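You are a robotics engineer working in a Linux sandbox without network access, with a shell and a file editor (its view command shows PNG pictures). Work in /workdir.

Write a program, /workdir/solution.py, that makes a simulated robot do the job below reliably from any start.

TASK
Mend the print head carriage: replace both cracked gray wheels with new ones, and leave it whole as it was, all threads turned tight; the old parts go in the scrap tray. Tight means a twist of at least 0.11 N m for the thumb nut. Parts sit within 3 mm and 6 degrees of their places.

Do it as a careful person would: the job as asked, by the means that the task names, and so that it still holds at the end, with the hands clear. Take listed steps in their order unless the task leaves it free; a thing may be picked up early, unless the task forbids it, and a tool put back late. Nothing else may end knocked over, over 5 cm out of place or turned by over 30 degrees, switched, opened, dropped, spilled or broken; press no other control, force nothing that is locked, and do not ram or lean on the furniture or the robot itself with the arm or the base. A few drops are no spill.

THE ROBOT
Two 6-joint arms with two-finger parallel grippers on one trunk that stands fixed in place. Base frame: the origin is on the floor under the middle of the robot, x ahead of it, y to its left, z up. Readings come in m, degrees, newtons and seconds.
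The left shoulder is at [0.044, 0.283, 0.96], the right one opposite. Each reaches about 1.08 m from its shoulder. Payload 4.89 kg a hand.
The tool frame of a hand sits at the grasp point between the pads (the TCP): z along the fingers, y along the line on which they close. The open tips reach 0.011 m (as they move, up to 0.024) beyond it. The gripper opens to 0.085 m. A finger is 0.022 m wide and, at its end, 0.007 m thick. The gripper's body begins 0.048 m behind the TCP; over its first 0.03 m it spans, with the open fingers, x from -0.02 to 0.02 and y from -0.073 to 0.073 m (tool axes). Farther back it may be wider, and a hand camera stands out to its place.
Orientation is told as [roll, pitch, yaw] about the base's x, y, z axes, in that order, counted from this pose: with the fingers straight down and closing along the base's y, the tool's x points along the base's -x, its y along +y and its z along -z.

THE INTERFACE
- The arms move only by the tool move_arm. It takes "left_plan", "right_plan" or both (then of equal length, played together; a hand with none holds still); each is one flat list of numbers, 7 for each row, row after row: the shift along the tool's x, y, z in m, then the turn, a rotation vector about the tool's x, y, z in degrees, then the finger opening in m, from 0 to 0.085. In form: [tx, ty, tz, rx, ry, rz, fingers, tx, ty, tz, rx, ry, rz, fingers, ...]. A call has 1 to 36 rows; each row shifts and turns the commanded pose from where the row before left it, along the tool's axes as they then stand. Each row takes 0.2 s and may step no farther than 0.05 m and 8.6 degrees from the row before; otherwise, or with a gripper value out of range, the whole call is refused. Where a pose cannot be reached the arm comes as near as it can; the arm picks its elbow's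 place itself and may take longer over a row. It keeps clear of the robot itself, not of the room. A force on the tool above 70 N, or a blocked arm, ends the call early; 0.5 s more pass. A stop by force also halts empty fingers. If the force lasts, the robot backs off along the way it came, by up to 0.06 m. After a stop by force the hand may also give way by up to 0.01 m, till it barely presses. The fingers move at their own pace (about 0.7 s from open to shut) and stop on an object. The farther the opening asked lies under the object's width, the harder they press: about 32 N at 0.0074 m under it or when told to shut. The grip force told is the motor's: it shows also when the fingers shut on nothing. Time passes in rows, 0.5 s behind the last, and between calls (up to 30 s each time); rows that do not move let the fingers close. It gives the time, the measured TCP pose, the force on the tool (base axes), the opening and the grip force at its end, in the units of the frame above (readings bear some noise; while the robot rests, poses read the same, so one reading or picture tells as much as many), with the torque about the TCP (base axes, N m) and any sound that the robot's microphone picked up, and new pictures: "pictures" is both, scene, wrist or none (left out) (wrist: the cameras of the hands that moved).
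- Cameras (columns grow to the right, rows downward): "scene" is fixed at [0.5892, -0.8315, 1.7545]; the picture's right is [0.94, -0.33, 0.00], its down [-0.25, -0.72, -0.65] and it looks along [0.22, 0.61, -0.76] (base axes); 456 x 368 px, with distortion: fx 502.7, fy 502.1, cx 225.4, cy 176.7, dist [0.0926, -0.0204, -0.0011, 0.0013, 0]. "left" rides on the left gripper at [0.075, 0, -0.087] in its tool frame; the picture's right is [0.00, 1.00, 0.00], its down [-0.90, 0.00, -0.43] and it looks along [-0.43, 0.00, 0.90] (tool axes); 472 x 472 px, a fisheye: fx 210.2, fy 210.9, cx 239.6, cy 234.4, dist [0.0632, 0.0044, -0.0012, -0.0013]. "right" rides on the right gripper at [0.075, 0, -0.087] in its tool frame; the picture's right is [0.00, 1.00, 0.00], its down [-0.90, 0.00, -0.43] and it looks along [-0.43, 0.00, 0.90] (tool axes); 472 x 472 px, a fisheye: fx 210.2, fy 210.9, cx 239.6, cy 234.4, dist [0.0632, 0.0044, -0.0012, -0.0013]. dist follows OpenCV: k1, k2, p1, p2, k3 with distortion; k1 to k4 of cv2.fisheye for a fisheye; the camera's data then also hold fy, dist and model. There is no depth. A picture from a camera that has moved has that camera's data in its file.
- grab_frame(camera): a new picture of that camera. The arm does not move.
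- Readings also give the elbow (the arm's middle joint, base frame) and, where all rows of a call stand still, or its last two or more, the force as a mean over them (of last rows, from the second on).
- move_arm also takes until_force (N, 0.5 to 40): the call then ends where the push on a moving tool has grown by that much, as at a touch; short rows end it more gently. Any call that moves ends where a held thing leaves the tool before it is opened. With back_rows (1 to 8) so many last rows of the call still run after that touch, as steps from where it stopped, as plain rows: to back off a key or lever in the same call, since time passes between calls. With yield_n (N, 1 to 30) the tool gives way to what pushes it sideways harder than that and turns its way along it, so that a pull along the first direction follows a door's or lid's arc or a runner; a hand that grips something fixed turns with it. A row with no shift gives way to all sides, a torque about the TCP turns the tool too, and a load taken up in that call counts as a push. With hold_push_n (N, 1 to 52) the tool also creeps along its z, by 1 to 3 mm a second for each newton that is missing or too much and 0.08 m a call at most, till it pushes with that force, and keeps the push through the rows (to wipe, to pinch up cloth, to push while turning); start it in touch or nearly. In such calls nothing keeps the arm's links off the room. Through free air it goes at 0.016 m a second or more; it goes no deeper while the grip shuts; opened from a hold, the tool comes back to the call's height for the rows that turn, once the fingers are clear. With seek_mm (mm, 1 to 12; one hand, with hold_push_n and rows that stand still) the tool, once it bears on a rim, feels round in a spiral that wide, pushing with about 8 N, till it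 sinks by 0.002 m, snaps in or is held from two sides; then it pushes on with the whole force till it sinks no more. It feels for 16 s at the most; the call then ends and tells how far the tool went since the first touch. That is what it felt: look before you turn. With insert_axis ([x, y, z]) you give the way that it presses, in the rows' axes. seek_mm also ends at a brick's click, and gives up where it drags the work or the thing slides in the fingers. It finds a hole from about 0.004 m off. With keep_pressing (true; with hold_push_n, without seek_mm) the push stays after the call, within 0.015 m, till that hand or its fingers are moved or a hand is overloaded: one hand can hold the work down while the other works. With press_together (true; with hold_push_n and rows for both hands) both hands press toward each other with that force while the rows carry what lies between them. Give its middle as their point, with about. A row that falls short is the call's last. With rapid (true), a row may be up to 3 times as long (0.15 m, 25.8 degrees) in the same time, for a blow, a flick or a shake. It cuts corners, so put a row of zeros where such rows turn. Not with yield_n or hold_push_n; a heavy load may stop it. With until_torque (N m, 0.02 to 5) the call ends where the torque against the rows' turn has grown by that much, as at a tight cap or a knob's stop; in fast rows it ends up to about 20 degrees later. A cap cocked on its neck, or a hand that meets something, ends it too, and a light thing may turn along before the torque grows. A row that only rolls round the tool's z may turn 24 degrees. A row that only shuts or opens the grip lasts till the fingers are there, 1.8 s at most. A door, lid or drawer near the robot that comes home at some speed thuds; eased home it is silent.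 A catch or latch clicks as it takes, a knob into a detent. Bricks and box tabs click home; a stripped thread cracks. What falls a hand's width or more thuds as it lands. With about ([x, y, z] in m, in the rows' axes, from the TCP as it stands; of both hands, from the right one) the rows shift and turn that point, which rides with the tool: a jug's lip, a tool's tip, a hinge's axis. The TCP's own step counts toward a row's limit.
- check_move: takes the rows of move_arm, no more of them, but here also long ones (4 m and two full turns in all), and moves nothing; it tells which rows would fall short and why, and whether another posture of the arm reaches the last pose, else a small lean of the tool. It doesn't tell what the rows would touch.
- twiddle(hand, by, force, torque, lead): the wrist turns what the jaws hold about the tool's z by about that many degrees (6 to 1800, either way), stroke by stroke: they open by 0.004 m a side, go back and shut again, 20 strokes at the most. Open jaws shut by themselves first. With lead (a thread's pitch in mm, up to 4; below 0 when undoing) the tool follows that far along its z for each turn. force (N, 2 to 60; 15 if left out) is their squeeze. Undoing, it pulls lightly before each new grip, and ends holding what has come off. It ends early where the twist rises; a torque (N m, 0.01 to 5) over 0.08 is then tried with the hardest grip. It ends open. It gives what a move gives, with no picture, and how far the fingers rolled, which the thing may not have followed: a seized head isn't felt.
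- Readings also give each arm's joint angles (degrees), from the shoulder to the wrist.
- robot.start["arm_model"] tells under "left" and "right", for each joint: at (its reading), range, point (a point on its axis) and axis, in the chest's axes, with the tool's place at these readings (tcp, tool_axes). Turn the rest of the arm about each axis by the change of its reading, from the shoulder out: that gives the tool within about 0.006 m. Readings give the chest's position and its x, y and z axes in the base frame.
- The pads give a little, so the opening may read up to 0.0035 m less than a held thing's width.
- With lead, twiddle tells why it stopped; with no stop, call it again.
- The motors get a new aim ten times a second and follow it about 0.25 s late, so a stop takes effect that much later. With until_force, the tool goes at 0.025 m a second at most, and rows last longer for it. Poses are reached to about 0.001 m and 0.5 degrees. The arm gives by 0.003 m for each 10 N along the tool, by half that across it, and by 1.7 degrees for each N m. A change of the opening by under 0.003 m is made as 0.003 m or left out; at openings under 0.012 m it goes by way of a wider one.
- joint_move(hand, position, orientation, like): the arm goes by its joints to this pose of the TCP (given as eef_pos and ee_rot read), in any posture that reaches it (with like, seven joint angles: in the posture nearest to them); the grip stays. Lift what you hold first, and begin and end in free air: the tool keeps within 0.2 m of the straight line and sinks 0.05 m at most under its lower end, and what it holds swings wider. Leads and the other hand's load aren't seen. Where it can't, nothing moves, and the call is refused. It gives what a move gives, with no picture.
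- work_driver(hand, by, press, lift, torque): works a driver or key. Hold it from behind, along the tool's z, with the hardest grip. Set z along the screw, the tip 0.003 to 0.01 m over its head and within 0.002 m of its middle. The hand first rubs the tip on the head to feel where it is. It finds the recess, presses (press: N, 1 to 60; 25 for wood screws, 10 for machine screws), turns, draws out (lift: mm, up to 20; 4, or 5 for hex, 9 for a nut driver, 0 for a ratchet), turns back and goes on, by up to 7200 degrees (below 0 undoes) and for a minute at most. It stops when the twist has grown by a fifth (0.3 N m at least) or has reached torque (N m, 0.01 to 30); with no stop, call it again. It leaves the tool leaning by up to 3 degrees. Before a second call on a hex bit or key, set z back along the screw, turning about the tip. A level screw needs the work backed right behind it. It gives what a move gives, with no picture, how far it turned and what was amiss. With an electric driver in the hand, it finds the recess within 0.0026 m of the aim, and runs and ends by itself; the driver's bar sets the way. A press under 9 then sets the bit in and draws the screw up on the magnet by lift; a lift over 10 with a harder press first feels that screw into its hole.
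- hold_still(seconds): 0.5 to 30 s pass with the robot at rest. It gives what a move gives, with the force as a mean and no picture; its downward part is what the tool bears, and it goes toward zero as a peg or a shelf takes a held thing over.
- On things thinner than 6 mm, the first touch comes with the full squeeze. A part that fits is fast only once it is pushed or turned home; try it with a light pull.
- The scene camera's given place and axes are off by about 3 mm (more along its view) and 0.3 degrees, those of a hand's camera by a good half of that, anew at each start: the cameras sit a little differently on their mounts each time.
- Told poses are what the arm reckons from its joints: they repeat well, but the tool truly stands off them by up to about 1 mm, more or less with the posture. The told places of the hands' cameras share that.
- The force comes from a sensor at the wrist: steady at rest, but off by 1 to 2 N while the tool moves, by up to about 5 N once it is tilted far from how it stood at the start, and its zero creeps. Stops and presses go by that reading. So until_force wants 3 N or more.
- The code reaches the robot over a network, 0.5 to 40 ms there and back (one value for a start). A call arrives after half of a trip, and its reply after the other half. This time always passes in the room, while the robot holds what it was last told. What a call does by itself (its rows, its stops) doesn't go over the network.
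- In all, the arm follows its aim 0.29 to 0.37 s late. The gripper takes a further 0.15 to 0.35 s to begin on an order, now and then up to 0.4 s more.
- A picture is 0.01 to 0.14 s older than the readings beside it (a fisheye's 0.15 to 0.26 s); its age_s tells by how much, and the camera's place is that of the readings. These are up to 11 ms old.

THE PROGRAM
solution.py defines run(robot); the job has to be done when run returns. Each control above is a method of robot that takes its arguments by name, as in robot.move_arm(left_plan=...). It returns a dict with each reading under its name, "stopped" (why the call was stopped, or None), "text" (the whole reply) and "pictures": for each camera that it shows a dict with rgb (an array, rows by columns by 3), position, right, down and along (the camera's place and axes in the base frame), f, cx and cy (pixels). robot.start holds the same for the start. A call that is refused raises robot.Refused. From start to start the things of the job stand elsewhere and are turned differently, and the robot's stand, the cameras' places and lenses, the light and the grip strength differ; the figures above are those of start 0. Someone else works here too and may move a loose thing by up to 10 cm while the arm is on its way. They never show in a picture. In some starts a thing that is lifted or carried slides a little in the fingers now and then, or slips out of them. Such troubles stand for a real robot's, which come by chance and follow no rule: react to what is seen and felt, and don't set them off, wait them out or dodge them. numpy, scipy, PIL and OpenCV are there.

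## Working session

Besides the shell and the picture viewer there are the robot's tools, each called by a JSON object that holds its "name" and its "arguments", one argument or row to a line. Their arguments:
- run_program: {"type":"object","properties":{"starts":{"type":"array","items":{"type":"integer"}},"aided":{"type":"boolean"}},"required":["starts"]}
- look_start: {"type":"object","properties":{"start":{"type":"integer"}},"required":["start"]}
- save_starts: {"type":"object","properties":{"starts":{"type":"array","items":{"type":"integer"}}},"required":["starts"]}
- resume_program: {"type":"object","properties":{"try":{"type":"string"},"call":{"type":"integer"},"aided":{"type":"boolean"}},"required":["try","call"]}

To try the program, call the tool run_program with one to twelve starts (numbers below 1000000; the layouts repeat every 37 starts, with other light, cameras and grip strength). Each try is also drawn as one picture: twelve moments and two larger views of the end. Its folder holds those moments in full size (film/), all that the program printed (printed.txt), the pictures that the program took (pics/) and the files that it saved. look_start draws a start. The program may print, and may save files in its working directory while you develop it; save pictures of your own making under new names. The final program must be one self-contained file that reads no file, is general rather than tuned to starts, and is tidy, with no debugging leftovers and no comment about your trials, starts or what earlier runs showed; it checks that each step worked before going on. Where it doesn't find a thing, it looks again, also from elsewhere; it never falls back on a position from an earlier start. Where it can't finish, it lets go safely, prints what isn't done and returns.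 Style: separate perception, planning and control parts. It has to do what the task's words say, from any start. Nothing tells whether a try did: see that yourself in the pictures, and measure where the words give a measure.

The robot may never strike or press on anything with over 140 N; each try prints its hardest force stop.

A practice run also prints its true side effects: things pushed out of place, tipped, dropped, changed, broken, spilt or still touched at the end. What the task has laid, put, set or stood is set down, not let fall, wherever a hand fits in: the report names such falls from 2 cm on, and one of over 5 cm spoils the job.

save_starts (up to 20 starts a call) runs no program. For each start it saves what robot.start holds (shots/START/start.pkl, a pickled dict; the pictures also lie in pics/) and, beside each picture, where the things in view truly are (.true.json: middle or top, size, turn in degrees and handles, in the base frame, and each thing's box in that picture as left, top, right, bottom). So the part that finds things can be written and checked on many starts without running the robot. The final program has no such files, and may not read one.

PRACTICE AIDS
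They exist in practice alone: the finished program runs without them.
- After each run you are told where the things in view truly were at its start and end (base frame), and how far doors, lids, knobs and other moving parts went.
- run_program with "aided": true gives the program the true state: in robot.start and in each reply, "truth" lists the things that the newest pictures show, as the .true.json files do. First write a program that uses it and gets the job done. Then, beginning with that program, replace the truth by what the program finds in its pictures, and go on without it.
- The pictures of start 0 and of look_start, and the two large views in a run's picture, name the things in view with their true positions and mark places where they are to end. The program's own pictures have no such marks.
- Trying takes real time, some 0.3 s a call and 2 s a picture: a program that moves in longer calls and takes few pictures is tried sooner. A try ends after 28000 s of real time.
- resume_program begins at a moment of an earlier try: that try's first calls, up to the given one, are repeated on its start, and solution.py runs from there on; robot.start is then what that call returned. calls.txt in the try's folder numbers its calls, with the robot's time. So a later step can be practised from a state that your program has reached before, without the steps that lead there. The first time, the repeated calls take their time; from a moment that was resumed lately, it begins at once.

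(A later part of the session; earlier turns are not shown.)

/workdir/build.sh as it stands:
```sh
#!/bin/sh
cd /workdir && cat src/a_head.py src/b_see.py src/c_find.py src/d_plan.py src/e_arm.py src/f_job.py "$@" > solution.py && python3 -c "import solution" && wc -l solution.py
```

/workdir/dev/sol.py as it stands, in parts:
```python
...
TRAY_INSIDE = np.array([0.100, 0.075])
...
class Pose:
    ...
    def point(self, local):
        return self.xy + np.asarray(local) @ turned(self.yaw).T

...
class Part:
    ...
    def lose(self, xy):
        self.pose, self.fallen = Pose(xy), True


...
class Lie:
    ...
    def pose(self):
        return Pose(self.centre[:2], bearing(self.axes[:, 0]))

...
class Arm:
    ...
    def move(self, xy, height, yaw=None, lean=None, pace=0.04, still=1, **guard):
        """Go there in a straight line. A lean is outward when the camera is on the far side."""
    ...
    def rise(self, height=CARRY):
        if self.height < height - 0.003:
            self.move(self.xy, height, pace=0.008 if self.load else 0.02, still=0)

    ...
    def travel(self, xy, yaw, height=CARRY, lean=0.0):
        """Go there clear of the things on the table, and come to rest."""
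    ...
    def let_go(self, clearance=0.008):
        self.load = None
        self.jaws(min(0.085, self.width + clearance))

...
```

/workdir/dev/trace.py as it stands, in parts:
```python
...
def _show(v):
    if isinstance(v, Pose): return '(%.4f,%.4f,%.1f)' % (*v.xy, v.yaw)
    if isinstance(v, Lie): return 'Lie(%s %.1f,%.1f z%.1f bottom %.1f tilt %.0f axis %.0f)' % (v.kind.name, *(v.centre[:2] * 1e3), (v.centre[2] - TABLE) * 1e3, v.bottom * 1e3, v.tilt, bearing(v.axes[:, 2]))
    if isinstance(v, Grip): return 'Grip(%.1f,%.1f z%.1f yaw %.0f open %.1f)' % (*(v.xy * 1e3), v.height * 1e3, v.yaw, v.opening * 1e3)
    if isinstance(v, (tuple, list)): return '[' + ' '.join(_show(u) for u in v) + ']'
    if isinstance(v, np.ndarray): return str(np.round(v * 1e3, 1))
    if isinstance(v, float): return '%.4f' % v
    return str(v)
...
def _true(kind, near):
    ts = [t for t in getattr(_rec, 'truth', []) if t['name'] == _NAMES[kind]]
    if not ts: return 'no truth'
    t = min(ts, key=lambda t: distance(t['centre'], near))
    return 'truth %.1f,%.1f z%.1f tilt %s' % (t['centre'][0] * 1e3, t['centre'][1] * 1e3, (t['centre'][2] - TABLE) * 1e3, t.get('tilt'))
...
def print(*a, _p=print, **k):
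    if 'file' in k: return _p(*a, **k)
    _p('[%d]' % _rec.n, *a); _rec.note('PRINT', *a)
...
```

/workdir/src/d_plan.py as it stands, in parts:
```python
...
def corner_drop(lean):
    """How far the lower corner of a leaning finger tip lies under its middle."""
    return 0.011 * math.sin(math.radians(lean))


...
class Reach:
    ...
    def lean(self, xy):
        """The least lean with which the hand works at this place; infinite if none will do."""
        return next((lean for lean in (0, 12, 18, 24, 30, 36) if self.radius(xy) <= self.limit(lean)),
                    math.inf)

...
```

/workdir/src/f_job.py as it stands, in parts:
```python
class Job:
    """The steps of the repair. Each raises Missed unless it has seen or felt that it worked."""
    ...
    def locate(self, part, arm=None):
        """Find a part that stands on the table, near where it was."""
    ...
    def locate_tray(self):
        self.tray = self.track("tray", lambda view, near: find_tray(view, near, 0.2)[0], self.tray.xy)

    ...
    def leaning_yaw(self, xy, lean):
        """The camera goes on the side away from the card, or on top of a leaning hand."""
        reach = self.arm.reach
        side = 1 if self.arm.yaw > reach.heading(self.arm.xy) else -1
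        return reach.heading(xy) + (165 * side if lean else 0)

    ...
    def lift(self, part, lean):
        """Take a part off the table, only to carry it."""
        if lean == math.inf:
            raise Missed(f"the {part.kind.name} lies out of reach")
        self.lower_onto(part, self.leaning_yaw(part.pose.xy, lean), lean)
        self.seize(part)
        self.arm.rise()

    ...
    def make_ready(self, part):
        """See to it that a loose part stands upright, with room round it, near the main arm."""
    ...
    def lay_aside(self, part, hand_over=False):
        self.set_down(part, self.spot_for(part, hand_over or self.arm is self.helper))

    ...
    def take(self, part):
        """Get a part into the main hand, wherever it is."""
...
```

```bash
cd /workdir; cat src/b_see.py src/c_find.py
```

```text
# ======================================================================================
# Perception
# ======================================================================================

WOOD = np.array([200.0, 170.0, 128.0])  # every picture is balanced to give the table this colour


def step(x, width):
    return 0.5 + 0.5 * np.tanh(x / width)


def coolness(rgb):
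    """About -0.14 on the table, 0 on gray things and 0.3 on the blue base."""
    return (rgb[..., 2] - rgb[..., 0]) / (rgb.sum(-1) + 20)


def redness(rgb):
    """About 0.06 on the table and 0.25 on the nuts and the tray."""
    return (rgb[..., 0] - rgb[..., 1]) / (rgb.sum(-1) + 20)


def is_blue(rgb):
    return step(coolness(rgb) - 0.05, 0.06)


def is_orange(rgb):
    return step(redness(rgb) - 0.16, 0.04)


def is_wood(rgb):
    return (coolness(rgb) < -0.06) & (redness(rgb) < 0.13)


class View:
    """One picture of a hand camera, with the camera's place corrected by its mounting error."""

    def __init__(self, picture, mount, gap):
        self.picture = picture
        self.gap = gap  # the width that is free to look through between the fingers
        self.told_place = np.array(picture["position"], float)
        u, _, vt = np.linalg.svd(np.array([picture[k] for k in ("right", "down", "along")], float))
        self.told_axes = u @ vt
        self.remount(mount)
        self.rgb = picture["rgb"].astype(np.float32)
        grid = np.mgrid[-0.1:0.1:0.005, -0.1:0.1:0.005].reshape(2, -1).T * 1.6
        samples = self.sample(self.project(at_height(self.place[:2] + grid, 0))[None])[0]
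        warm = samples[(coolness(samples) < -0.07) & (redness(samples) < 0.14) & (samples[:, 1] > 70)]
        if len(warm) > 50:
            self.rgb *= (WOOD / np.median(warm, 0)).astype(np.float32)

    def remount(self, mount):
        self.place = self.told_place + self.told_axes.T @ mount[:3]
        self.axes = Rotation.from_rotvec(mount[3:]).as_matrix().T @ self.told_axes

    def project(self, points):
        pic = self.picture
        q = (np.asarray(points, float) - self.place) @ self.axes.T
        radius = np.hypot(q[..., 0], q[..., 1]) + 1e-12
        angle = np.arctan2(radius, q[..., 2])
        scale = angle * np.polyval([*pic["dist"][3::-1], 1.0], angle ** 2) / radius
        return np.stack([pic["f"] * q[..., 0] * scale + pic["cx"],
                         pic["fy"] * q[..., 1] * scale + pic["cy"]], -1)

    def sees(self, points):
        """Which points lie in the picture, not too aslant, and are not hidden by the hand."""
        rays = points - self.place
        right, down, along = np.moveaxis(rays @ self.axes.T, -1, 0)
        length = np.linalg.norm(rays, axis=-1)
        inward, outward = 0.903 * down + 0.43 * along, 0.903 * along - 0.43 * down
        past_tips = inward < (0.51 + 1.2 * self.gap) * outward
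        between = (np.abs(right) * 0.086 < (self.gap / 2 - 0.003) * inward) & (inward < 1.2 * outward)
        return (along > 0.55 * length) & (-rays[..., 2] > 0.6 * length) & (past_tips | between)

    def sample(self, pixels):
        pixels = pixels.astype(np.float32)
        colours = cv2.remap(self.rgb, pixels[..., 0], pixels[..., 1], cv2.INTER_CUBIC)
        return np.maximum(colours, 0)


def silhouette(view, solid, pose):
    """Points of a convex solid that make its outline in the view, and the outline's normals."""
    world = pose.points(solid)
    rays = world - view.place
    ahead = rays.mean(0) / np.linalg.norm(rays.mean(0))
    across = np.cross(ahead, view.axes[1])
    across /= np.linalg.norm(across)
    flat = np.column_stack([rays @ across, rays @ np.cross(ahead, across)])
    flat *= view.picture["f"] / (rays @ ahead)[:, None]
    first = cv2.convexHull(flat.astype(np.float32), returnPoints=False)[:, 0]
    second = np.roll(first, -1)
    lengths = np.linalg.norm(flat[second] - flat[first], axis=1)
    ends = np.concatenate([[0], np.cumsum(lengths)])
    along = np.linspace(0, ends[-1], int(np.clip(ends[-1] / 1.5, 24, 400)), endpoint=False)
    k = np.searchsorted(ends, along, side="right") - 1
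    sides = solid[second[k]] - solid[first[k]]
    points = solid[first[k]] + sides * ((along - ends[k]) / lengths[k])[:, None]
    pixels = view.project(pose.points(points))
    tangents = view.project(pose.points(points + 1e-3 * sides)) - pixels
    normals = tangents[:, ::-1] * [1, -1] / np.linalg.norm(tangents, axis=1, keepdims=True)
    return points, pixels, normals * np.sign(np.sum(normals * (pixels - pixels.mean(0))))


@dataclass
class Edges:
    """Outline points of a solid, and the pixels at which a view really shows that outline."""
    view: View
    points: np.ndarray
    pixels: np.ndarray
    normals: np.ndarray
    share: float

    def misfit(self, pose):
        return np.sum((self.view.project(pose.points(self.points)) - self.pixels) * self.normals, 1)


def find_edges(view, solid, pose, inside, reach, outside=None):
    """Search across the expected outline, up to reach pixels, for the end of the inside colour."""
    points, pixels, normals = silhouette(view, solid, pose)
    offsets = np.arange(-reach - 2.5, reach + 2.51, 0.25)
    colours = view.sample(pixels[:, None] + offsets[None, :, None] * normals[:, None])
    member = inside(colours)
    gap = 8
    score = member[:, :-2 * gap] * (1 - member[:, 2 * gap:])
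    score *= np.clip(member[:, gap - 3:-gap - 3] - member[:, gap + 3:3 - gap], 0, 1)
    best = np.argmax(score * (1 - 0.3 * np.abs(offsets[gap:-gap]) / (reach + 1)), 1)
    rows = np.arange(len(pixels))
    within, beyond = colours[rows, best], colours[rows, best + 2 * gap]
    found = score[rows, best] > 0.2
    if outside is not None:
        found &= outside(beyond)
    blend = np.einsum("ijk,ik->ij", colours, within - beyond)
    middles = (offsets[:-1] + offsets[1:]) / 2
    slope = np.clip(blend[:, :-1] - blend[:, 1:], 0, None) ** 2
    slope *= np.abs(middles[None] - offsets[best + gap][:, None]) <= 2
    shift = (slope * middles).sum(1) / (slope.sum(1) + 1e-9)
    return Edges(view, points[found], (pixels + shift[:, None] * normals)[found], normals[found],
                 float(found.mean()))


def robust_fit(misfit, x, expected, spread, tolerance):
    """Gauss-Newton on pixel misfits, blind to outliers and held near what is expected."""
    for _ in range(3):
        r = misfit(x)
        slopes = np.column_stack([(misfit(x + 0.01 * d) - r) / 0.01 for d in np.diag(spread)])
        weighted = slopes.T / (1 + (r / tolerance) ** 2)
        x = x - spread * np.linalg.solve(weighted @ slopes + np.eye(len(x)),
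                                         weighted @ r + (x - expected) / spread)
    return x


def fit_base(view, guess):
    """The pose of the blue base near a guess, and the share of its outline that agrees."""
    x = np.array([*guess.xy, guess.yaw])
    for reach in (7, 4, 2):
        edges = find_edges(view, BASE_SOLID, Pose(x[:2], x[2]), is_blue, reach, is_wood)
        if edges.share < 0.1:
            return guess, 0.0
        x = robust_fit(lambda v: edges.misfit(Pose(v[:2], v[2])), x, x,
                       np.array([0.01, 0.01, 10.0]), 0.25 * reach)
    pose = Pose(x[:2], x[2])
    return pose, edges.share * float(np.mean(np.abs(edges.misfit(pose)) < 0.8))


def calibrate(views, guess):
    """From views all round the whole carriage: its pose, the camera's mounting error, the amount
    by which light and shadow shift the base's outline, and the share of outlines that agree."""
    x = expected = np.array([*guess.xy, guess.yaw] + [0.0] * 8)
    spread = np.array([0.02, 0.02, 10.0] + [0.002] * 3 + [0.004] * 3 + [0.0003] * 2)

    def poses(v):
        for view in views:
            view.remount(v[3:9])
        return Pose(v[:2], v[2]), Pose(v[:2] + v[9:], v[2])

    def misfit(v):
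        stack, base = poses(v)
        return np.concatenate([e.misfit(base) for e in base_edges]
                              + [0.6 * e.misfit(stack) for e in nut_edges])

    for reach in (9, 6, 3, 2):
        stack, base = poses(x)
        base_edges = [find_edges(v, BASE_SOLID, base, is_blue, reach, is_wood) for v in views]
        nut_edges = [find_edges(v, nut, stack, is_orange, reach) for v in views for nut in NUT_SOLIDS]
        x = robust_fit(misfit, x, expected, spread, 0.25 * reach)
    share = np.mean([e.share for e in base_edges + nut_edges]) * np.mean(np.abs(misfit(x)) < 0.8)
    return poses(x)[0], x[3:9], x[9:], float(share)



def mean_over(mask, shape):
    """For each cell: how much of the shape, centred on it, is in the mask."""
    return cv2.filter2D(mask.astype(np.float32), -1, shape.astype(np.float32) / shape.sum(),
                        borderType=cv2.BORDER_CONSTANT)


class Patch:
    """A square of the table as it would look from straight above, and what on it is not table."""

    def __init__(self, view, centre, half, height=0.007, cell=0.001):
        ticks = np.arange(-half, half + cell / 2, cell)
        self.cell = cell
        self.xy = np.asarray(centre[:2]) + np.stack(np.meshgrid(ticks, ticks, indexing="ij"), -1)
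        points = at_height(self.xy, height)
        self.seen = view.sees(points)
        self.rgb = rgb = view.sample(view.project(points))
        wood = (is_wood(rgb) & self.seen & (rgb[..., 1] > 60)).astype(np.float32)[..., None]
        box = (int(0.07 / cell),) * 2
        table = (cv2.blur(rgb * wood, box) + 0.01 * WOOD) / (cv2.blur(wood, box)[..., None] + 0.01)
        self.brightness = rgb.sum(-1) / table.sum(-1)
        self.red = (redness(rgb) - redness(table) > 0.045) & self.seen
        self.blue = (coolness(rgb) > 0.04) & self.seen
        self.gray = (coolness(rgb) - coolness(table) > 0.055) | (self.brightness < 0.45)
        self.gray &= self.seen & ~self.red & ~self.blue
        self.clear = self.seen & ~self.red & ~self.gray & ~self.blue

    def share(self, mask, inner, outer):
        """For each cell: how much of the ring around it is in the mask."""
        n = math.ceil(outer / self.cell)
        radius = np.hypot(*np.mgrid[-n:n + 1, -n:n + 1]) * self.cell
        return mean_over(mask, (radius >= inner) & (radius <= outer))

    def discs(self, mask, radius):
        """The middles of round spots of about this radius in the mask."""
        filled = self.share(mask, 0, radius)
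        around = self.share(self.seen & ~mask, radius + 0.004, radius + 0.008)
        score = np.where((filled > 0.7) & (around > 0.88), filled + around, 0)
        found = []
        while score.max() > 0:
            peak = self.xy[np.unravel_index(score.argmax(), score.shape)]
            gap = np.linalg.norm(self.xy - peak, axis=-1)
            found.append(self.xy[mask & (gap < radius + 0.004)].mean(0))
            score[gap < 2 * radius] = 0
        return found

    def blobs(self, mask, least, most):
        """The cells of each connected piece of the mask whose area lies between these."""
        mask = cv2.morphologyEx(mask.astype(np.uint8), cv2.MORPH_CLOSE, np.ones((3, 3), np.uint8))
        count, labels, stats, _ = cv2.connectedComponentsWithStats(mask)
        return [self.xy[labels == k] for k in range(1, count)
                if least <= stats[k, cv2.CC_STAT_AREA] * self.cell ** 2 <= most]

    def rectangles(self, mask, size):
        """For each turn, the place of a rectangle full of mask with table all round. Best first."""
        n = math.ceil((np.hypot(*size) / 2 + 0.015) / self.cell)
        offsets = np.moveaxis(np.mgrid[-n:n + 1, -n:n + 1], 0, -1) * self.cell
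        found = []
        for yaw in range(0, 180, 5):
            beyond = (np.abs(offsets @ turned(yaw)) - size / 2).max(-1)
            inside, around = beyond < 0, (beyond > 0.003) & (beyond < 0.01)
            score = mean_over(mask, inside) - mean_over(self.clear, inside) + mean_over(self.clear, around)
            peak = np.unravel_index(score.argmax(), score.shape)
            found.append((score[peak], Pose(self.xy[peak], yaw)))
        return [pose for score, pose in sorted(found, key=lambda f: -f[0]) if score > 0.6]

    def rim_brightness(self, xy):
        gap = np.linalg.norm(self.xy - xy, axis=-1)
        return float(np.median(self.brightness[(gap > 0.008) & (gap < 0.0105)]))


def rectangle(cells):
    """The pose, length and width of the smallest rectangle around these cells."""
    centre, (a, b), angle = cv2.minAreaRect((cells * 1000).astype(np.float32))
    pose = Pose(np.array(centre) / 1000, angle if a >= b else angle + 90)
    return pose, max(a, b) / 1000, min(a, b) / 1000


def nuts_seen(view, carriage):
    """How many of the studs of a carriage in this pose show an orange nut."""
    rings = [carriage.points(cylinder(0.008, NUT_TIGHT, NUT_TIGHT, stud)) for stud in STUDS]
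    return float(np.sum(np.mean(redness(view.sample(view.project(np.array(rings)))) > 0.1, 1)))


def find_carriage(view, near, half, last_yaw=0.0):
    """Its pose (or None) and how sure that is. Without nuts, the last yaw tells front from back."""
    patch = Patch(view, near, half, BASE_TOP, 0.002)
    roughs = patch.rectangles(patch.blue, BASE_SIZE)
    fits = [fit_base(view, rough) for rough in roughs[:8]]
    pose, share = max(fits, key=lambda fit: fit[1], default=(None, 0.0))
    if share < 0.35:
        return None, 0.0
    yaw = last_yaw + wrap(pose.yaw - last_yaw, 180)
    same, other = Pose(pose.xy, yaw), Pose(pose.xy, yaw + 180)
    return (other if nuts_seen(view, other) > nuts_seen(view, same) + 0.6 else same), share


def find_tray(view, near, half):
    """Its pose (or None) and how sure that is."""
    patch = Patch(view, near, half, 0.016, 0.002)
    best = None, 0.0
    for cells in patch.blobs(redness(patch.rgb) * patch.seen > 0.14, 0.005, 0.016):
        pose, length, width = rectangle(cells)
        sure = 1 - (abs(length - 0.112) + abs(width - 0.087)) / 0.04
        if sure > best[1] and len(cells) * patch.cell ** 2 > 0.7 * length * width:
            best = pose, sure
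    return best


def find_plates(patch):
    """Poses of the grip block of gray shapes whose outline is that of the front plate."""
    directions = np.array([toward(a) for a in range(0, 360, 10)])
    found = []
    for cells in patch.blobs(patch.gray, 0.0018, 0.004):
        extent, fits = (cells @ directions.T).max(0), []
        for yaw in range(0, 360, 2):
            rest = extent - (STUDS @ turned(yaw).T @ directions.T).max(0) - 0.0085
            xy = 2 * rest @ directions / len(directions)
            fits.append((np.abs(rest - directions @ xy).mean(), yaw, xy))
        misfit, yaw, xy = min(fits, key=lambda fit: fit[0])
        if misfit < 0.0015:
            found.append(Pose(Pose(xy, yaw).point(BLOCK), yaw))
    return found


def find_parts(view, kind, near, half):
    """Poses of the parts of this kind that lie on the bare table."""
    patch = Patch(view, near, half, {PLATE: 0.003, SPACER: 0.01}.get(kind, 0.007))
    if kind is PLATE:
        return find_plates(patch)
    spots = patch.discs(patch.red if kind is NUT else patch.gray, kind.radius)
    darkest, brightest = {NEW_WHEEL: (0.0, 0.66), OLD_WHEEL: (0.55, 1.05)}.get(kind, (0.0, np.inf))
    return [Pose(xy) for xy in spots if darkest <= patch.rim_brightness(xy) <= brightest]


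def count_scrapped(view, tray):
    """How many wheels lie in the tray, going by the area of gray in it."""
    patch = Patch(view, tray.xy, 0.07, TRAY_FLOOR + 0.007)
    inside = np.all(np.abs(tray.local(patch.xy)) < TRAY_INSIDE / 2, -1)
    gray = inside & patch.seen & (redness(patch.rgb) < 0.07)
    return round(np.sum(gray) * patch.cell ** 2 / (math.pi * 0.0125 ** 2))


def find_new_wheels(views):
    """Dark discs on the table, those that the most views agree on first."""
    groups = []
    for view in views:
        for pose in find_parts(view, NEW_WHEEL, view.place, 0.3):
            group = next((g for g in groups if distance(g[0], pose.xy) < 0.02), None)
            if group is None:
                groups.append([pose.xy])
            else:
                group.append(pose.xy)
    return [Pose(np.mean(group, 0)) for group in sorted(groups, key=len, reverse=True)]


def table_top(views):
    """A grid of places on the table, and which of them most views show as bare. The floor looks
    much the same, but on the whole redder: that tells where the table ends."""
    clear = yellow = 0
    for view in views:
        patch = Patch(view, (0.8, 0.15), 0.65, 0.0, 0.005)
        r, g, b = np.moveaxis(cv2.blur(patch.rgb, (3, 3)), -1, 0)
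        clear = clear + patch.seen * np.where(patch.clear, 1, -1)
        yellow = yellow + patch.seen * np.sign(2 * g - r - b - 0.07 * (r - b + 10))
    tone = np.sign(yellow) * (clear > 0)
    behind_edge = slice(np.argmin(np.cumsum(tone.sum(1))) + 1, None)
    tone, bare = tone[behind_edge], clear[behind_edge] > 0
    bare &= np.sum(tone > 0, 0) > 0.1 * np.sum(tone < 0, 0)
    return patch.xy[behind_edge], ndimage.uniform_filter(bare.astype(float), 9) > 0.5


class Evidence(Patch):
    """What a view says of a fallen part: 1 where it shows the part's colour, -1 where it does not,
    0 where it cannot tell because of the hand or of things that are known to be there."""

    def __init__(self, view, kind, scene, centre, half, cell):
        super().__init__(view, centre, half, 0.01, cell)
        self.eye, gray = view.place, scene.gray
        if kind is NUT:
            r, g, b = np.moveaxis(self.rgb, -1, 0)
            like = self.seen & (redness(self.rgb) > 0.13) & (g - b > 0.33 * (r - g))
            gray = [solid for solid in gray if solid[:, 2].max() > centre[2] - 0.003]
        else:
            like = self.seen & ~self.clear & ~self.red & (coolness(self.rgb) < 0.07)
        speck = np.ones((1 + 2 * round(0.0009 / cell),) * 2, np.uint8)
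        gaps = ndimage.label(~ndimage.binary_closing(like, speck))[0]
        bores = np.bincount(gaps.ravel())[gaps] * cell ** 2 < 0.00012
        like = ndimage.binary_opening((gaps == 0) | bores, speck)
        orange, gray = (cv2.dilate(self.cover(solids), speck) > 0 for solids in (scene.orange, gray))
        shown = like & ~(orange if kind is NUT else gray)
        self.votes = shown - 1.0 * (self.seen & ~like & ~orange & ~gray)

    def magnification(self, z):
        return (TABLE + 0.01 - self.eye[2]) / (z - self.eye[2])

    def cells(self, points):
        """The (row, column) places at which these points show."""
        scale = self.magnification(points[..., 2:])
        return (self.eye[:2] + (points[..., :2] - self.eye[:2]) * scale - self.xy[0, 0]) / self.cell

    def cover(self, solids):
        image = np.zeros(self.seen.shape, np.uint8)
        for solid in solids:
            fill_hull(image, self.cells(solid), 1)
        return image

    def at(self, values, points):
        return ndimage.map_coordinates(values, np.moveaxis(self.cells(points), -1, 0), order=1)


def spot_fallen(views, kind, scene, near, half):
    """Points in space at which the views agree on a stray spot of the part's size, best first."""
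    heights = (0.008, 0.016) + ((0.028, 0.042, 0.056) if kind is not SPACER else ())
    total = count = 0
    for view in views:
        seen = Evidence(view, kind, scene, at_height(near, 0), half, 0.001 if kind is SPACER else 0.002)
        points = np.array([at_height(seen.xy[::2, ::2], z) for z in heights])
        layers = []
        for layer in points:
            radius = kind.radius * seen.magnification(layer[0, 0, 2])
            around = seen.share((seen.votes > 0) + 0.5 * ~seen.seen, radius + 0.004, radius + 0.008)
            layers.append(seen.at(seen.share(seen.votes, 0, min(0.75 * radius, 0.02)) - 2 * around, layer))
        total, count = total + np.array(layers), count + seen.at(seen.seen * 1.0, points)
    score, found = total / (count + 1) * scene.ground.bears(points[0, ..., :2]), []
    while score.max() > 0.15 and len(found) < 3:
        found.append(points[np.unravel_index(score.argmax(), score.shape)])
        score[np.linalg.norm(points - found[-1], axis=-1) < 0.04] = 0
    return found


def fit_fallen(views, kind, scene, near):
    """How the part lies near this point, going by its outlines, and how well they bear that out."""
    evidence = [Evidence(view, kind, scene, near, kind.radius + 0.025, kind.radius / 20) for view in views]
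    full = len(views) * math.pi * 20 ** 2 * (0.6 if kind in (PLATE, SPACER) else 1)
    cap = cylinder(0.0048, 0.0045, 0.0055)  # a spacer's sides mirror the table; only this looks gray

    def agreement(lie):
        solids = [lie.centre + cap] if kind is SPACER else lie.solids
        return sum(np.sum(seen.votes * seen.cover(solids)) for seen in evidence) / full

    def settled(lie, x):
        """Moved by x: along the table, about the upright, and (if x is that long) in all else."""
        x = np.pad(x, (0, 6 - len(x)))
        lie = lie.moved([0.004 * x[0], 0.004 * x[1], 0], 0.35 * x[[3, 4, 2]])
        points = np.vstack(lie.solids)
        sunk = np.max(TABLE + scene.floor(points[:, :2]) - points[:, 2])
        return lie.moved(UP * (sunk if len(np.trim_zeros(x)) <= 3 else max(sunk, 0.004 * x[5])))

    def refine(lie, freedom):
        for size in (1.0, 0.4):
            options = {"initial_simplex": size * (np.eye(freedom + 1, freedom) - 0.15), "maxfev": 20 * freedom}
            lie = settled(lie, optimize.minimize(lambda x: -agreement(settled(lie, x)), np.zeros(freedom),
                                                 method="Nelder-Mead", options=options).x)
        return lie

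    def starts(*tilts):
        return [Lie.tilted(kind, near, tilt, yaw)
                for tilt in tilts for yaw in range(0, 360, 60 if tilt % 180 or kind is PLATE else 360)]

    resting = [refine(lie, 3) for lie in starts(*{PLATE: [0], SPACER: [0]}.get(kind, [0, 90, 180]))]
    leaning = [refine(lie, 6) for lie in starts(*{PLATE: [0], SPACER: []}.get(kind, [50, 130]))]
    sure, lie = max([(agreement(lie), lie) for lie in resting] + [(agreement(lie) - 0.05, lie) for lie in leaning],
                    key=lambda fit: fit[0])
    return read_spacer(views, lie.centre) if kind is SPACER else lie, sure


def read_spacer(views, centre):
    """A spacer's outline is much the same every way. Upright it shows its dark bore; lying, a
    gleam along its axis."""
    offsets = np.moveaxis(np.mgrid[-16:17, -16:17], 0, -1) * 0.0005
    radius = np.linalg.norm(offsets, axis=-1)
    top = centre + np.insert(offsets, 2, 0.0055, axis=-1)
    shades = [np.log(view.sample(view.project(top)).sum(-1) + 20) for view in views if view.sees(centre)]
    bores = []
    for shade in shades:
        blurred = ndimage.gaussian_filter(shade, 1.5)
        core = np.unravel_index(np.where(radius < 0.0025, blurred, np.inf).argmin(), radius.shape)
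        ring = np.abs(np.linalg.norm(offsets - offsets[core], axis=-1) - 0.0042) < 0.0005
        bores.append(np.percentile(shade[ring], 25) - blurred[core])
    if np.median(bores) > 0.2:
        return Lie.tilted(SPACER, centre, 0, 0)
    slopes = np.hstack([np.array(np.gradient(shade))[:, radius < 0.0035] for shade in shades])
    axis = np.linalg.eigh(slopes @ slopes.T)[1][:, 0]
    return Lie.tilted(SPACER, centre, 90, bearing(axis))


def find_fallen(views, kind, scene, near):
    fits = (fit_fallen(views, kind, scene, point) for point in spot_fallen(views, kind, scene, near, 0.2))
    return next((lie for lie, sure in fits if sure > 0.15), None)
```

```bash
cd /workdir; grep -n "stances\|overshoot\|grip_for" src/*.py; diff <(cat dev/src_v4/*.py) <(cat src/*.py) | wc -l
```

```text
src/d_plan.py:18:def overshoot(lean):
src/d_plan.py:59:    def stances(self, xy):
src/d_plan.py:188:    def grip_for(self, lie, reach):
src/d_plan.py:193:                reach.stances(lie.centre[:2]), (0.004, 0.0025, 0.0012), range(-8, 9, 4)):
src/d_plan.py:196:            xy = lie.centre[:2] + (0.001 * aside - overshoot(lean) / 2) * toward(yaw)
src/f_job.py:276:        self.arm.travel(part.pose.xy - overshoot(lean) * toward(yaw), yaw, lean=lean)
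src/f_job.py:290:        grip = scene.grip_for(lie, arm.reach)
src/f_job.py:342:            arm = next((arm for arm in (self.arm, *self.arms) if scene.grip_for(lie, arm.reach)), self.arm)
106
```

```bash
cd /workdir; cat > dev/x_wall.py <<'EOF'


# ---------------- development only: put a wheel against the tray's walls and fetch it again ----------------
def _wall(self, part, where):
    if self.attempt == 0:
        self.take(part)
        far_side = self.tray.xy + [0.015, 0]
        if self.main.reach.lean(far_side) > max(18, self.helper.reach.lean(far_side)):
            self.lay_aside(part, hand_over=True)
            self.locate(part, self.helper)
            self.lift(part, self.helper.reach.lean(part.pose.xy))
        self.locate_tray()
        arm = self.arm
        sides = [np.array(s, float) for s in ((1, 0), (-1, 0), (0, 1), (0, -1))]
        inward = self.main.reach.foot - self.tray.xy
        sides.sort(key=lambda s: -(self.tray.point(s) - self.tray.xy) @ inward)
        s = sides[where[1]]
        local = s * (TRAY_INSIDE / 2 + (0.0195 if where[0] == 'out' else -0.0145)) + s[::-1] * random.uniform(-0.02, 0.02)
        goal = self.tray.point(local); lean = max(arm.lean, arm.reach.lean(goal))
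        arm.travel(goal, self.leaning_yaw(goal, lean), lean=lean)
        arm.move(goal, 0.026 + corner_drop(lean), pace=0.01)
        arm.let_go(); arm.rise(); part.lose(goal)
        print('PLACED', where, _show(goal), arm.side, 'leans', self.main.reach.lean(goal), self.helper.reach.lean(goal))
    self.make_ready(part)
    print('READY', _true(part.kind, part.pose.xy))
def _steps(self):
    yield "survey", self.survey, ()
    yield "measure", self.measure, ()
    yield "reach", self.bring_within_reach, ()
    yield "gauge", self.gauge, ()
    for where in (('out', 0), ('in', 0), ('out', 1), ('in', 2)):
        yield "wall", _wall, (self, self.new_wheels[0], where)
Job.steps = _steps
EOF
sed -i "s/'Grip(%.1f,%.1f z%.1f yaw %.0f open %.1f)' % (\*(v.xy \* 1e3), v.height \* 1e3, v.yaw, v.opening \* 1e3)/'Grip(%.1f,%.1f z%.1f yaw %.0f lean %.0f open %.1f)' % (*(v.xy * 1e3), v.height * 1e3, v.yaw, v.lean, v.opening * 1e3)/" dev/trace.py; grep -c "lean %.0f" dev/trace.py; ./build.sh dev/trace.py dev/x_wall.py
```

```text
1
1881 solution.py
```

{"name": "run_program", "arguments": {
  "starts": [64,6,18,23,2,9],
  "aided": true
}}

```text
start 64: the program ran to its end; ended at 568 s after 341 calls; force stops 0; side effects: none; picture: runs/026_start64/film.png
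truly, at the start (base frame, m): print head carriage middle [0.847, 0.032, 0.769], turned -7.0 degrees; roller wheel middle [0.808, 0.305, 0.745], turned 48.0 degrees; roller wheel middle [0.905, 0.257, 0.745], turned -100.0 degrees; roller wheel middle [0.845, 0.011, 0.764], turned -7.0 degrees; front plate middle [0.847, 0.032, 0.79], turned -7.0 degrees; thumb nut middle [0.821, 0.055, 0.79], turned -7.0 degrees; thumb nut middle [0.877, 0.049, 0.79], turned -7.0 degrees; thumb nut middle [0.845, 0.011, 0.79], turned -7.0 degrees; cracked gray wheel middle [0.821, 0.055, 0.764], turned -7.0 degrees; scrap tray inside top [0.94, -0.09, 0.744], turned -90.0 degrees
truly, at the end (base frame, m): print head carriage middle [0.834, 0.041, 0.769], turned -7.0 degrees; roller wheel middle [0.808, 0.305, 0.745], turned 48.0 degrees; roller wheel middle [0.954, -0.126, 0.749], turned -83.0 degrees; brass spacer middle [0.831, 0.021, 0.754], turned -7.0 degrees; roller wheel middle [0.831, 0.021, 0.764], turned -7.0 degrees; front plate middle [0.834, 0.041, 0.79], turned -7.0 degrees; thumb nut middle [0.809, 0.065, 0.79], turned -7.0 degrees; thumb nut middle [0.864, 0.058, 0.79], turned -7.0 degrees; thumb nut middle [0.831, 0.021, 0.79], turned -7.0 degrees; cracked gray wheel middle [0.809, 0.065, 0.764], turned -7.0 degrees; cracked gray wheel middle [0.864, 0.058, 0.764], turned -7.0 degrees; scrap tray inside top [0.94, -0.09, 0.744], turned -90.0 degrees
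[120] PLACED ('out', 0) [ 886.5 -100.5] right leans 18 0
[149] READY no truth
[159] Trying again: the new wheel slipped out of the fingers
[167] READY truth 782.0,203.0 z5.0 tilt 0
[200] PLACED ('out', 1) [928.2 -20.9] right leans 18 18
[233] READY truth 887.0,152.0 z5.0 tilt 0
[264] PLACED ('in', 2) [ 942.9 -125.9] right leans 36 12
[278] Trying again: the fingers missed the new wheel
[294] Trying again: the fingers missed the new wheel
[313] Trying again: the fingers missed the new wheel
[323] Trying again: the fingers cannot get at the new wheel
[331] Trying again: the fingers cannot get at the new wheel
[339] Trying again: the fingers cannot get at the new wheel
[341] Not done: wall

start 6: the program ran to its end; ended at 386 s after 237 calls; force stops 0; side effects: none; picture: runs/026_start6/film.png
truly, at the start (base frame, m): print head carriage middle [0.825, 0.055, 0.769], turned -112.0 degrees; brass spacer middle [0.854, 0.073, 0.754], turned -112.0 degrees; roller wheel middle [0.918, 0.336, 0.745], turned 149.0 degrees; brass spacer middle [0.833, 0.021, 0.754], turned -112.0 degrees; roller wheel middle [0.89, 0.214, 0.745], turned -19.0 degrees; aluminum spacer middle [0.833, 0.021, 0.775], turned -112.0 degrees; brass spacer middle [0.806, 0.062, 0.754], turned -112.0 degrees; roller wheel middle [0.806, 0.062, 0.764], turned -112.0 degrees; aluminum spacer middle [0.806, 0.062, 0.775], turned -112.0 degrees; front plate middle [0.824, 0.055, 0.79], turned -112.0 degrees; thumb nut middle [0.854, 0.073, 0.79], turned -112.0 degrees; thumb nut middle [0.833, 0.021, 0.79], turned -112.0 degrees; thumb nut middle [0.806, 0.062, 0.79], turned -112.0 degrees; cracked gray wheel middle [0.854, 0.073, 0.764], turned -112.0 degrees; cracked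 gray wheel middle [0.833, 0.021, 0.764], turned -112.0 degrees; scrap tray inside top [0.94, -0.14, 0.744], turned -90.0 degrees
truly, at the end (base frame, m): print head carriage middle [0.824, 0.056, 0.769], turned -113.0 degrees; roller wheel middle [0.918, 0.336, 0.745], turned 149.0 degrees; brass spacer middle [0.832, 0.023, 0.754], turned -113.0 degrees; roller wheel middle [0.892, -0.133, 0.745], turned -102.0 degrees; aluminum spacer middle [0.832, 0.023, 0.775], turned -113.0 degrees; brass spacer middle [0.805, 0.064, 0.754], turned -113.0 degrees; roller wheel middle [0.805, 0.064, 0.764], turned -113.0 degrees; aluminum spacer middle [0.805, 0.064, 0.775], turned -113.0 degrees; front plate middle [0.824, 0.056, 0.79], turned -113.0 degrees; thumb nut middle [0.853, 0.074, 0.79], turned -113.0 degrees; thumb nut middle [0.832, 0.023, 0.79], turned -113.0 degrees; thumb nut middle [0.805, 0.064, 0.79], turned -113.0 degrees; cracked gray wheel middle [0.854, 0.074, 0.764], turned -113.0 degrees; cracked gray wheel middle [0.832, 0.023, 0.764], turned -113.0 degrees; scrap tray inside top [0.947, -0.14, 0.744], turned -91.0 degrees
[109] PLACED ('out', 0) [ 882.5 -134.1] right leans 24 0
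[131] Trying again: the fingers missed the new wheel
[154] Trying again: the fingers missed the new wheel
[170] Trying again: something is in the way of the new wheel
[192] Trying again: something is in the way of the new wheel
[211] Trying again: something is in the way of the new wheel
[233] Trying again: something is in the way of the new wheel
[237] Not done: wall; wall; wall; wall

start 18: the program ran to its end; ended at 521 s after 309 calls; force stops 0; side effects: none; picture: runs/026_start18/film.png
truly, at the start (base frame, m): print head carriage middle [0.861, 0.169, 0.769], turned -93.0 degrees; roller wheel middle [0.761, 0.346, 0.745], turned 102.0 degrees; roller wheel middle [0.968, 0.211, 0.745], turned 102.0 degrees; roller wheel middle [0.84, 0.17, 0.764], turned -93.0 degrees; front plate middle [0.861, 0.169, 0.79], turned -93.0 degrees; thumb nut middle [0.882, 0.196, 0.79], turned -93.0 degrees; thumb nut middle [0.879, 0.14, 0.79], turned -93.0 degrees; thumb nut middle [0.84, 0.17, 0.79], turned -93.0 degrees; cracked gray wheel middle [0.882, 0.196, 0.764], turned -93.0 degrees; cracked gray wheel middle [0.879, 0.14, 0.764], turned -93.0 degrees; scrap tray inside top [0.89, -0.09, 0.744], turned -90.0 degrees; scrap tray middle [0.89, -0.09, 0.751], turned -90.0 degrees
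truly, at the end (base frame, m): print head carriage middle [0.862, 0.169, 0.769], turned -93.0 degrees; roller wheel middle [0.885, -0.063, 0.749], turned 155.0 degrees; roller wheel middle [0.968, 0.211, 0.745], turned 102.0 degrees; brass spacer middle [0.841, 0.17, 0.754], turned -93.0 degrees; roller wheel middle [0.841, 0.17, 0.764], turned -93.0 degrees; aluminum spacer middle [0.842, 0.17, 0.775], turned -93.0 degrees; front plate middle [0.862, 0.169, 0.79], turned -93.0 degrees; thumb nut middle [0.883, 0.196, 0.79], turned -93.0 degrees; thumb nut middle [0.881, 0.141, 0.79], turned -93.0 degrees; thumb nut middle [0.841, 0.17, 0.79], turned -93.0 degrees; cracked gray wheel middle [0.883, 0.196, 0.764], turned -93.0 degrees; cracked gray wheel middle [0.881, 0.14, 0.764], turned -93.0 degrees; scrap tray inside top [0.892, -0.089, 0.744], turned -91.0 degrees
[104] PLACED ('out', 0) [832.1 -75.8] right leans 12 0
[161] READY no truth
[190] PLACED ('in', 0) [868.1 -94.4] right leans 18 0
[206] Trying again: the fingers missed the new wheel
[225] Trying again: the fingers missed the new wheel
[244] Trying again: the fingers missed the new wheel
[267] Trying again: the fingers missed the new wheel
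[283] Trying again: the fingers missed the new wheel
[305] Trying again: the fingers missed the new wheel
[309] Not done: wall; wall; wall

start 23: the program ran to its end; ended at 664 s after 379 calls; force stops 0; side effects: none; picture: runs/026_start23/film.png
truly, at the start (base frame, m): print head carriage middle [0.855, 0.17, 0.769], turned -72.0 degrees; brass spacer middle [0.866, 0.203, 0.754], turned -72.0 degrees; roller wheel middle [0.964, 0.39, 0.745], turned 169.0 degrees; aluminum spacer middle [0.866, 0.203, 0.775], turned -72.0 degrees; roller wheel middle [0.977, 0.162, 0.745], turned 77.0 degrees; brass spacer middle [0.835, 0.164, 0.754], turned -72.0 degrees; roller wheel middle [0.835, 0.164, 0.764], turned -72.0 degrees; aluminum spacer middle [0.835, 0.164, 0.775], turned -72.0 degrees; front plate middle [0.855, 0.17, 0.79], turned -72.0 degrees; thumb nut middle [0.866, 0.203, 0.79], turned -72.0 degrees; thumb nut middle [0.882, 0.15, 0.79], turned -72.0 degrees; thumb nut middle [0.835, 0.164, 0.79], turned -72.0 degrees; cracked gray wheel middle [0.866, 0.203, 0.764], turned -72.0 degrees; scrap tray inside top [0.94, -0.14, 0.744], turned -90.0 degrees
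truly, at the end (base frame, m): print head carriage middle [0.854, 0.17, 0.769], turned -74.0 degrees; brass spacer middle [0.865, 0.202, 0.754], turned -73.0 degrees; roller wheel middle [0.96, -0.181, 0.749], turned 9.0 degrees; aluminum spacer middle [0.865, 0.202, 0.775], turned -73.0 degrees; roller wheel middle [0.977, 0.162, 0.745], turned 77.0 degrees; brass spacer middle [0.834, 0.164, 0.754], turned -73.0 degrees; roller wheel middle [0.834, 0.164, 0.764], turned -73.0 degrees; aluminum spacer middle [0.834, 0.164, 0.775], turned -73.0 degrees; front plate middle [0.853, 0.17, 0.79], turned -73.0 degrees; thumb nut middle [0.865, 0.203, 0.79], turned -74.0 degrees; thumb nut middle [0.881, 0.149, 0.79], turned -74.0 degrees; thumb nut middle [0.834, 0.164, 0.79], turned -74.0 degrees; cracked gray wheel middle [0.865, 0.202, 0.764], turned -73.0 degrees; cracked gray wheel middle [0.881, 0.149, 0.764], turned -74.0 degrees; scrap tray inside top [0.94, -0.141, 0.744], turned -90.0 degrees
[118] PLACED ('out', 0) [ 884.5 -158.2] right leans 30 0
[151] READY truth 780.0,1.0 z5.0 tilt 0
[180] PLACED ('in', 0) [ 919.5 -156.2] right leans 36 12
[220] READY truth 774.0,-1.0 z5.0 tilt 0
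[250] PLACED ('out', 1) [929.8 -71.7] right leans 24 12
[298] READY truth 769.0,-7.0 z5.0 tilt 0
[329] PLACED ('in', 2) [ 949.1 -178.7] right leans inf 12
[337] Trying again: the fingers cannot get at the new wheel
[345] Trying again: the fingers cannot get at the new wheel
[353] Trying again: the fingers cannot get at the new wheel
[361] Trying again: the fingers cannot get at the new wheel
[369] Trying again: the fingers cannot get at the new wheel
[377] Trying again: the fingers cannot get at the new wheel
[379] Not done: wall

start 2: the program ran to its end; ended at 418 s after 271 calls; force stops 0; side effects: none; picture: runs/026_start2/film.png
truly, at the start (base frame, m): print head carriage middle [0.745, 0.284, 0.769], turned -96.0 degrees; roller wheel middle [0.882, 0.077, 0.745], turned 11.0 degrees; roller wheel middle [0.904, 0.236, 0.745], turned 20.0 degrees; roller wheel middle [0.724, 0.287, 0.764], turned -96.0 degrees; front plate middle [0.744, 0.284, 0.79], turned -96.0 degrees; thumb nut middle [0.767, 0.31, 0.79], turned -96.0 degrees; thumb nut middle [0.761, 0.254, 0.79], turned -96.0 degrees; thumb nut middle [0.724, 0.287, 0.79], turned -96.0 degrees; cracked gray wheel middle [0.767, 0.31, 0.764], turned -96.0 degrees; cracked gray wheel middle [0.761, 0.254, 0.764], turned -96.0 degrees; scrap tray inside top [0.769, 0.095, 0.744], turned 44.0 degrees; scrap tray middle [0.769, 0.095, 0.751], turned 44.0 degrees
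truly, at the end (base frame, m): print head carriage middle [0.745, 0.282, 0.769], turned -96.0 degrees; roller wheel middle [0.753, 0.11, 0.749], turned -62.0 degrees; roller wheel middle [0.904, 0.236, 0.745], turned 20.0 degrees; aluminum spacer middle [0.761, 0.252, 0.775], turned -96.0 degrees; roller wheel middle [0.724, 0.284, 0.764], turned -96.0 degrees; front plate middle [0.744, 0.282, 0.79], turned -96.0 degrees; thumb nut middle [0.768, 0.308, 0.79], turned -96.0 degrees; thumb nut middle [0.762, 0.252, 0.79], turned -96.0 degrees; thumb nut middle [0.724, 0.284, 0.79], turned -96.0 degrees; cracked gray wheel middle [0.761, 0.252, 0.764], turned -96.0 degrees; scrap tray inside top [0.769, 0.095, 0.744], turned 44.0 degrees
[94] PLACED ('out', 0) [738.7 143.8] left leans 0 0
[125] READY truth 712.0,164.0 z5.0 tilt 0
[141] PLACED ('in', 0) [751.5 108.5] left leans 0 0
[161] Trying again: the fingers missed the new wheel
[183] Trying again: the fingers missed the new wheel
[206] Trying again: the fingers missed the new wheel
[228] Trying again: the fingers missed the new wheel
[244] Trying again: the fingers missed the new wheel
[267] Trying again: the fingers missed the new wheel
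[271] Not done: wall; wall; wall

start 9: the program ran to its end; ended at 347 s after 232 calls; force stops 0; side effects: none; picture: runs/026_start9/film.png
truly, at the start (base frame, m): print head carriage middle [0.786, 0.245, 0.769], turned -44.0 degrees; brass spacer middle [0.78, 0.279, 0.754], turned -44.0 degrees; roller wheel middle [0.695, 0.081, 0.745], turned -169.0 degrees; aluminum spacer middle [0.78, 0.279, 0.775], turned -44.0 degrees; roller wheel middle [0.773, 0.378, 0.745], turned -26.0 degrees; brass spacer middle [0.772, 0.23, 0.754], turned -44.0 degrees; roller wheel middle [0.772, 0.23, 0.764], turned -44.0 degrees; aluminum spacer middle [0.772, 0.23, 0.775], turned -44.0 degrees; front plate middle [0.786, 0.245, 0.79], turned -44.0 degrees; thumb nut middle [0.78, 0.279, 0.79], turned -44.0 degrees; thumb nut middle [0.82, 0.24, 0.79], turned -44.0 degrees; thumb nut middle [0.772, 0.23, 0.79], turned -44.0 degrees; cracked gray wheel middle [0.78, 0.279, 0.764], turned -44.0 degrees; cracked gray wheel middle [0.82, 0.24, 0.764], turned -44.0 degrees; scrap tray inside top [0.79, -0.09, 0.744], turned -90.0 degrees; scrap tray middle [0.79, -0.09, 0.751], turned -90.0 degrees
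truly, at the end (base frame, m): print head carriage middle [0.786, 0.245, 0.769], turned -44.0 degrees; brass spacer middle [0.78, 0.278, 0.754], turned -44.0 degrees; roller wheel middle [0.78, -0.076, 0.749], turned 136.0 degrees; aluminum spacer middle [0.78, 0.279, 0.775], turned -44.0 degrees; roller wheel middle [0.773, 0.378, 0.745], turned -26.0 degrees; brass spacer middle [0.772, 0.23, 0.754], turned -44.0 degrees; roller wheel middle [0.772, 0.23, 0.764], turned -44.0 degrees; aluminum spacer middle [0.772, 0.23, 0.775], turned -44.0 degrees; front plate middle [0.786, 0.245, 0.79], turned -45.0 degrees; thumb nut middle [0.78, 0.278, 0.79], turned -44.0 degrees; thumb nut middle [0.82, 0.239, 0.79], turned -44.0 degrees; thumb nut middle [0.772, 0.23, 0.79], turned -44.0 degrees; cracked gray wheel middle [0.78, 0.278, 0.764], turned -44.0 degrees; scrap tray inside top [0.79, -0.09, 0.744], turned -90.0 degrees
[85] Trying again: the fingers missed the new wheel
[91] READY truth 636.0,18.0 z5.0 tilt 0
[107] PLACED ('in', 0) [766.9 -79.8] left leans 0 0
[127] Trying again: the fingers missed the new wheel
[146] Trying again: the fingers missed the new wheel
[168] Trying again: the fingers missed the new wheel
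[190] Trying again: the fingers missed the new wheel
[209] Trying again: the fingers missed the new wheel
[228] Trying again: the fingers missed the new wheel
[232] Not done: wall; wall; wall
```

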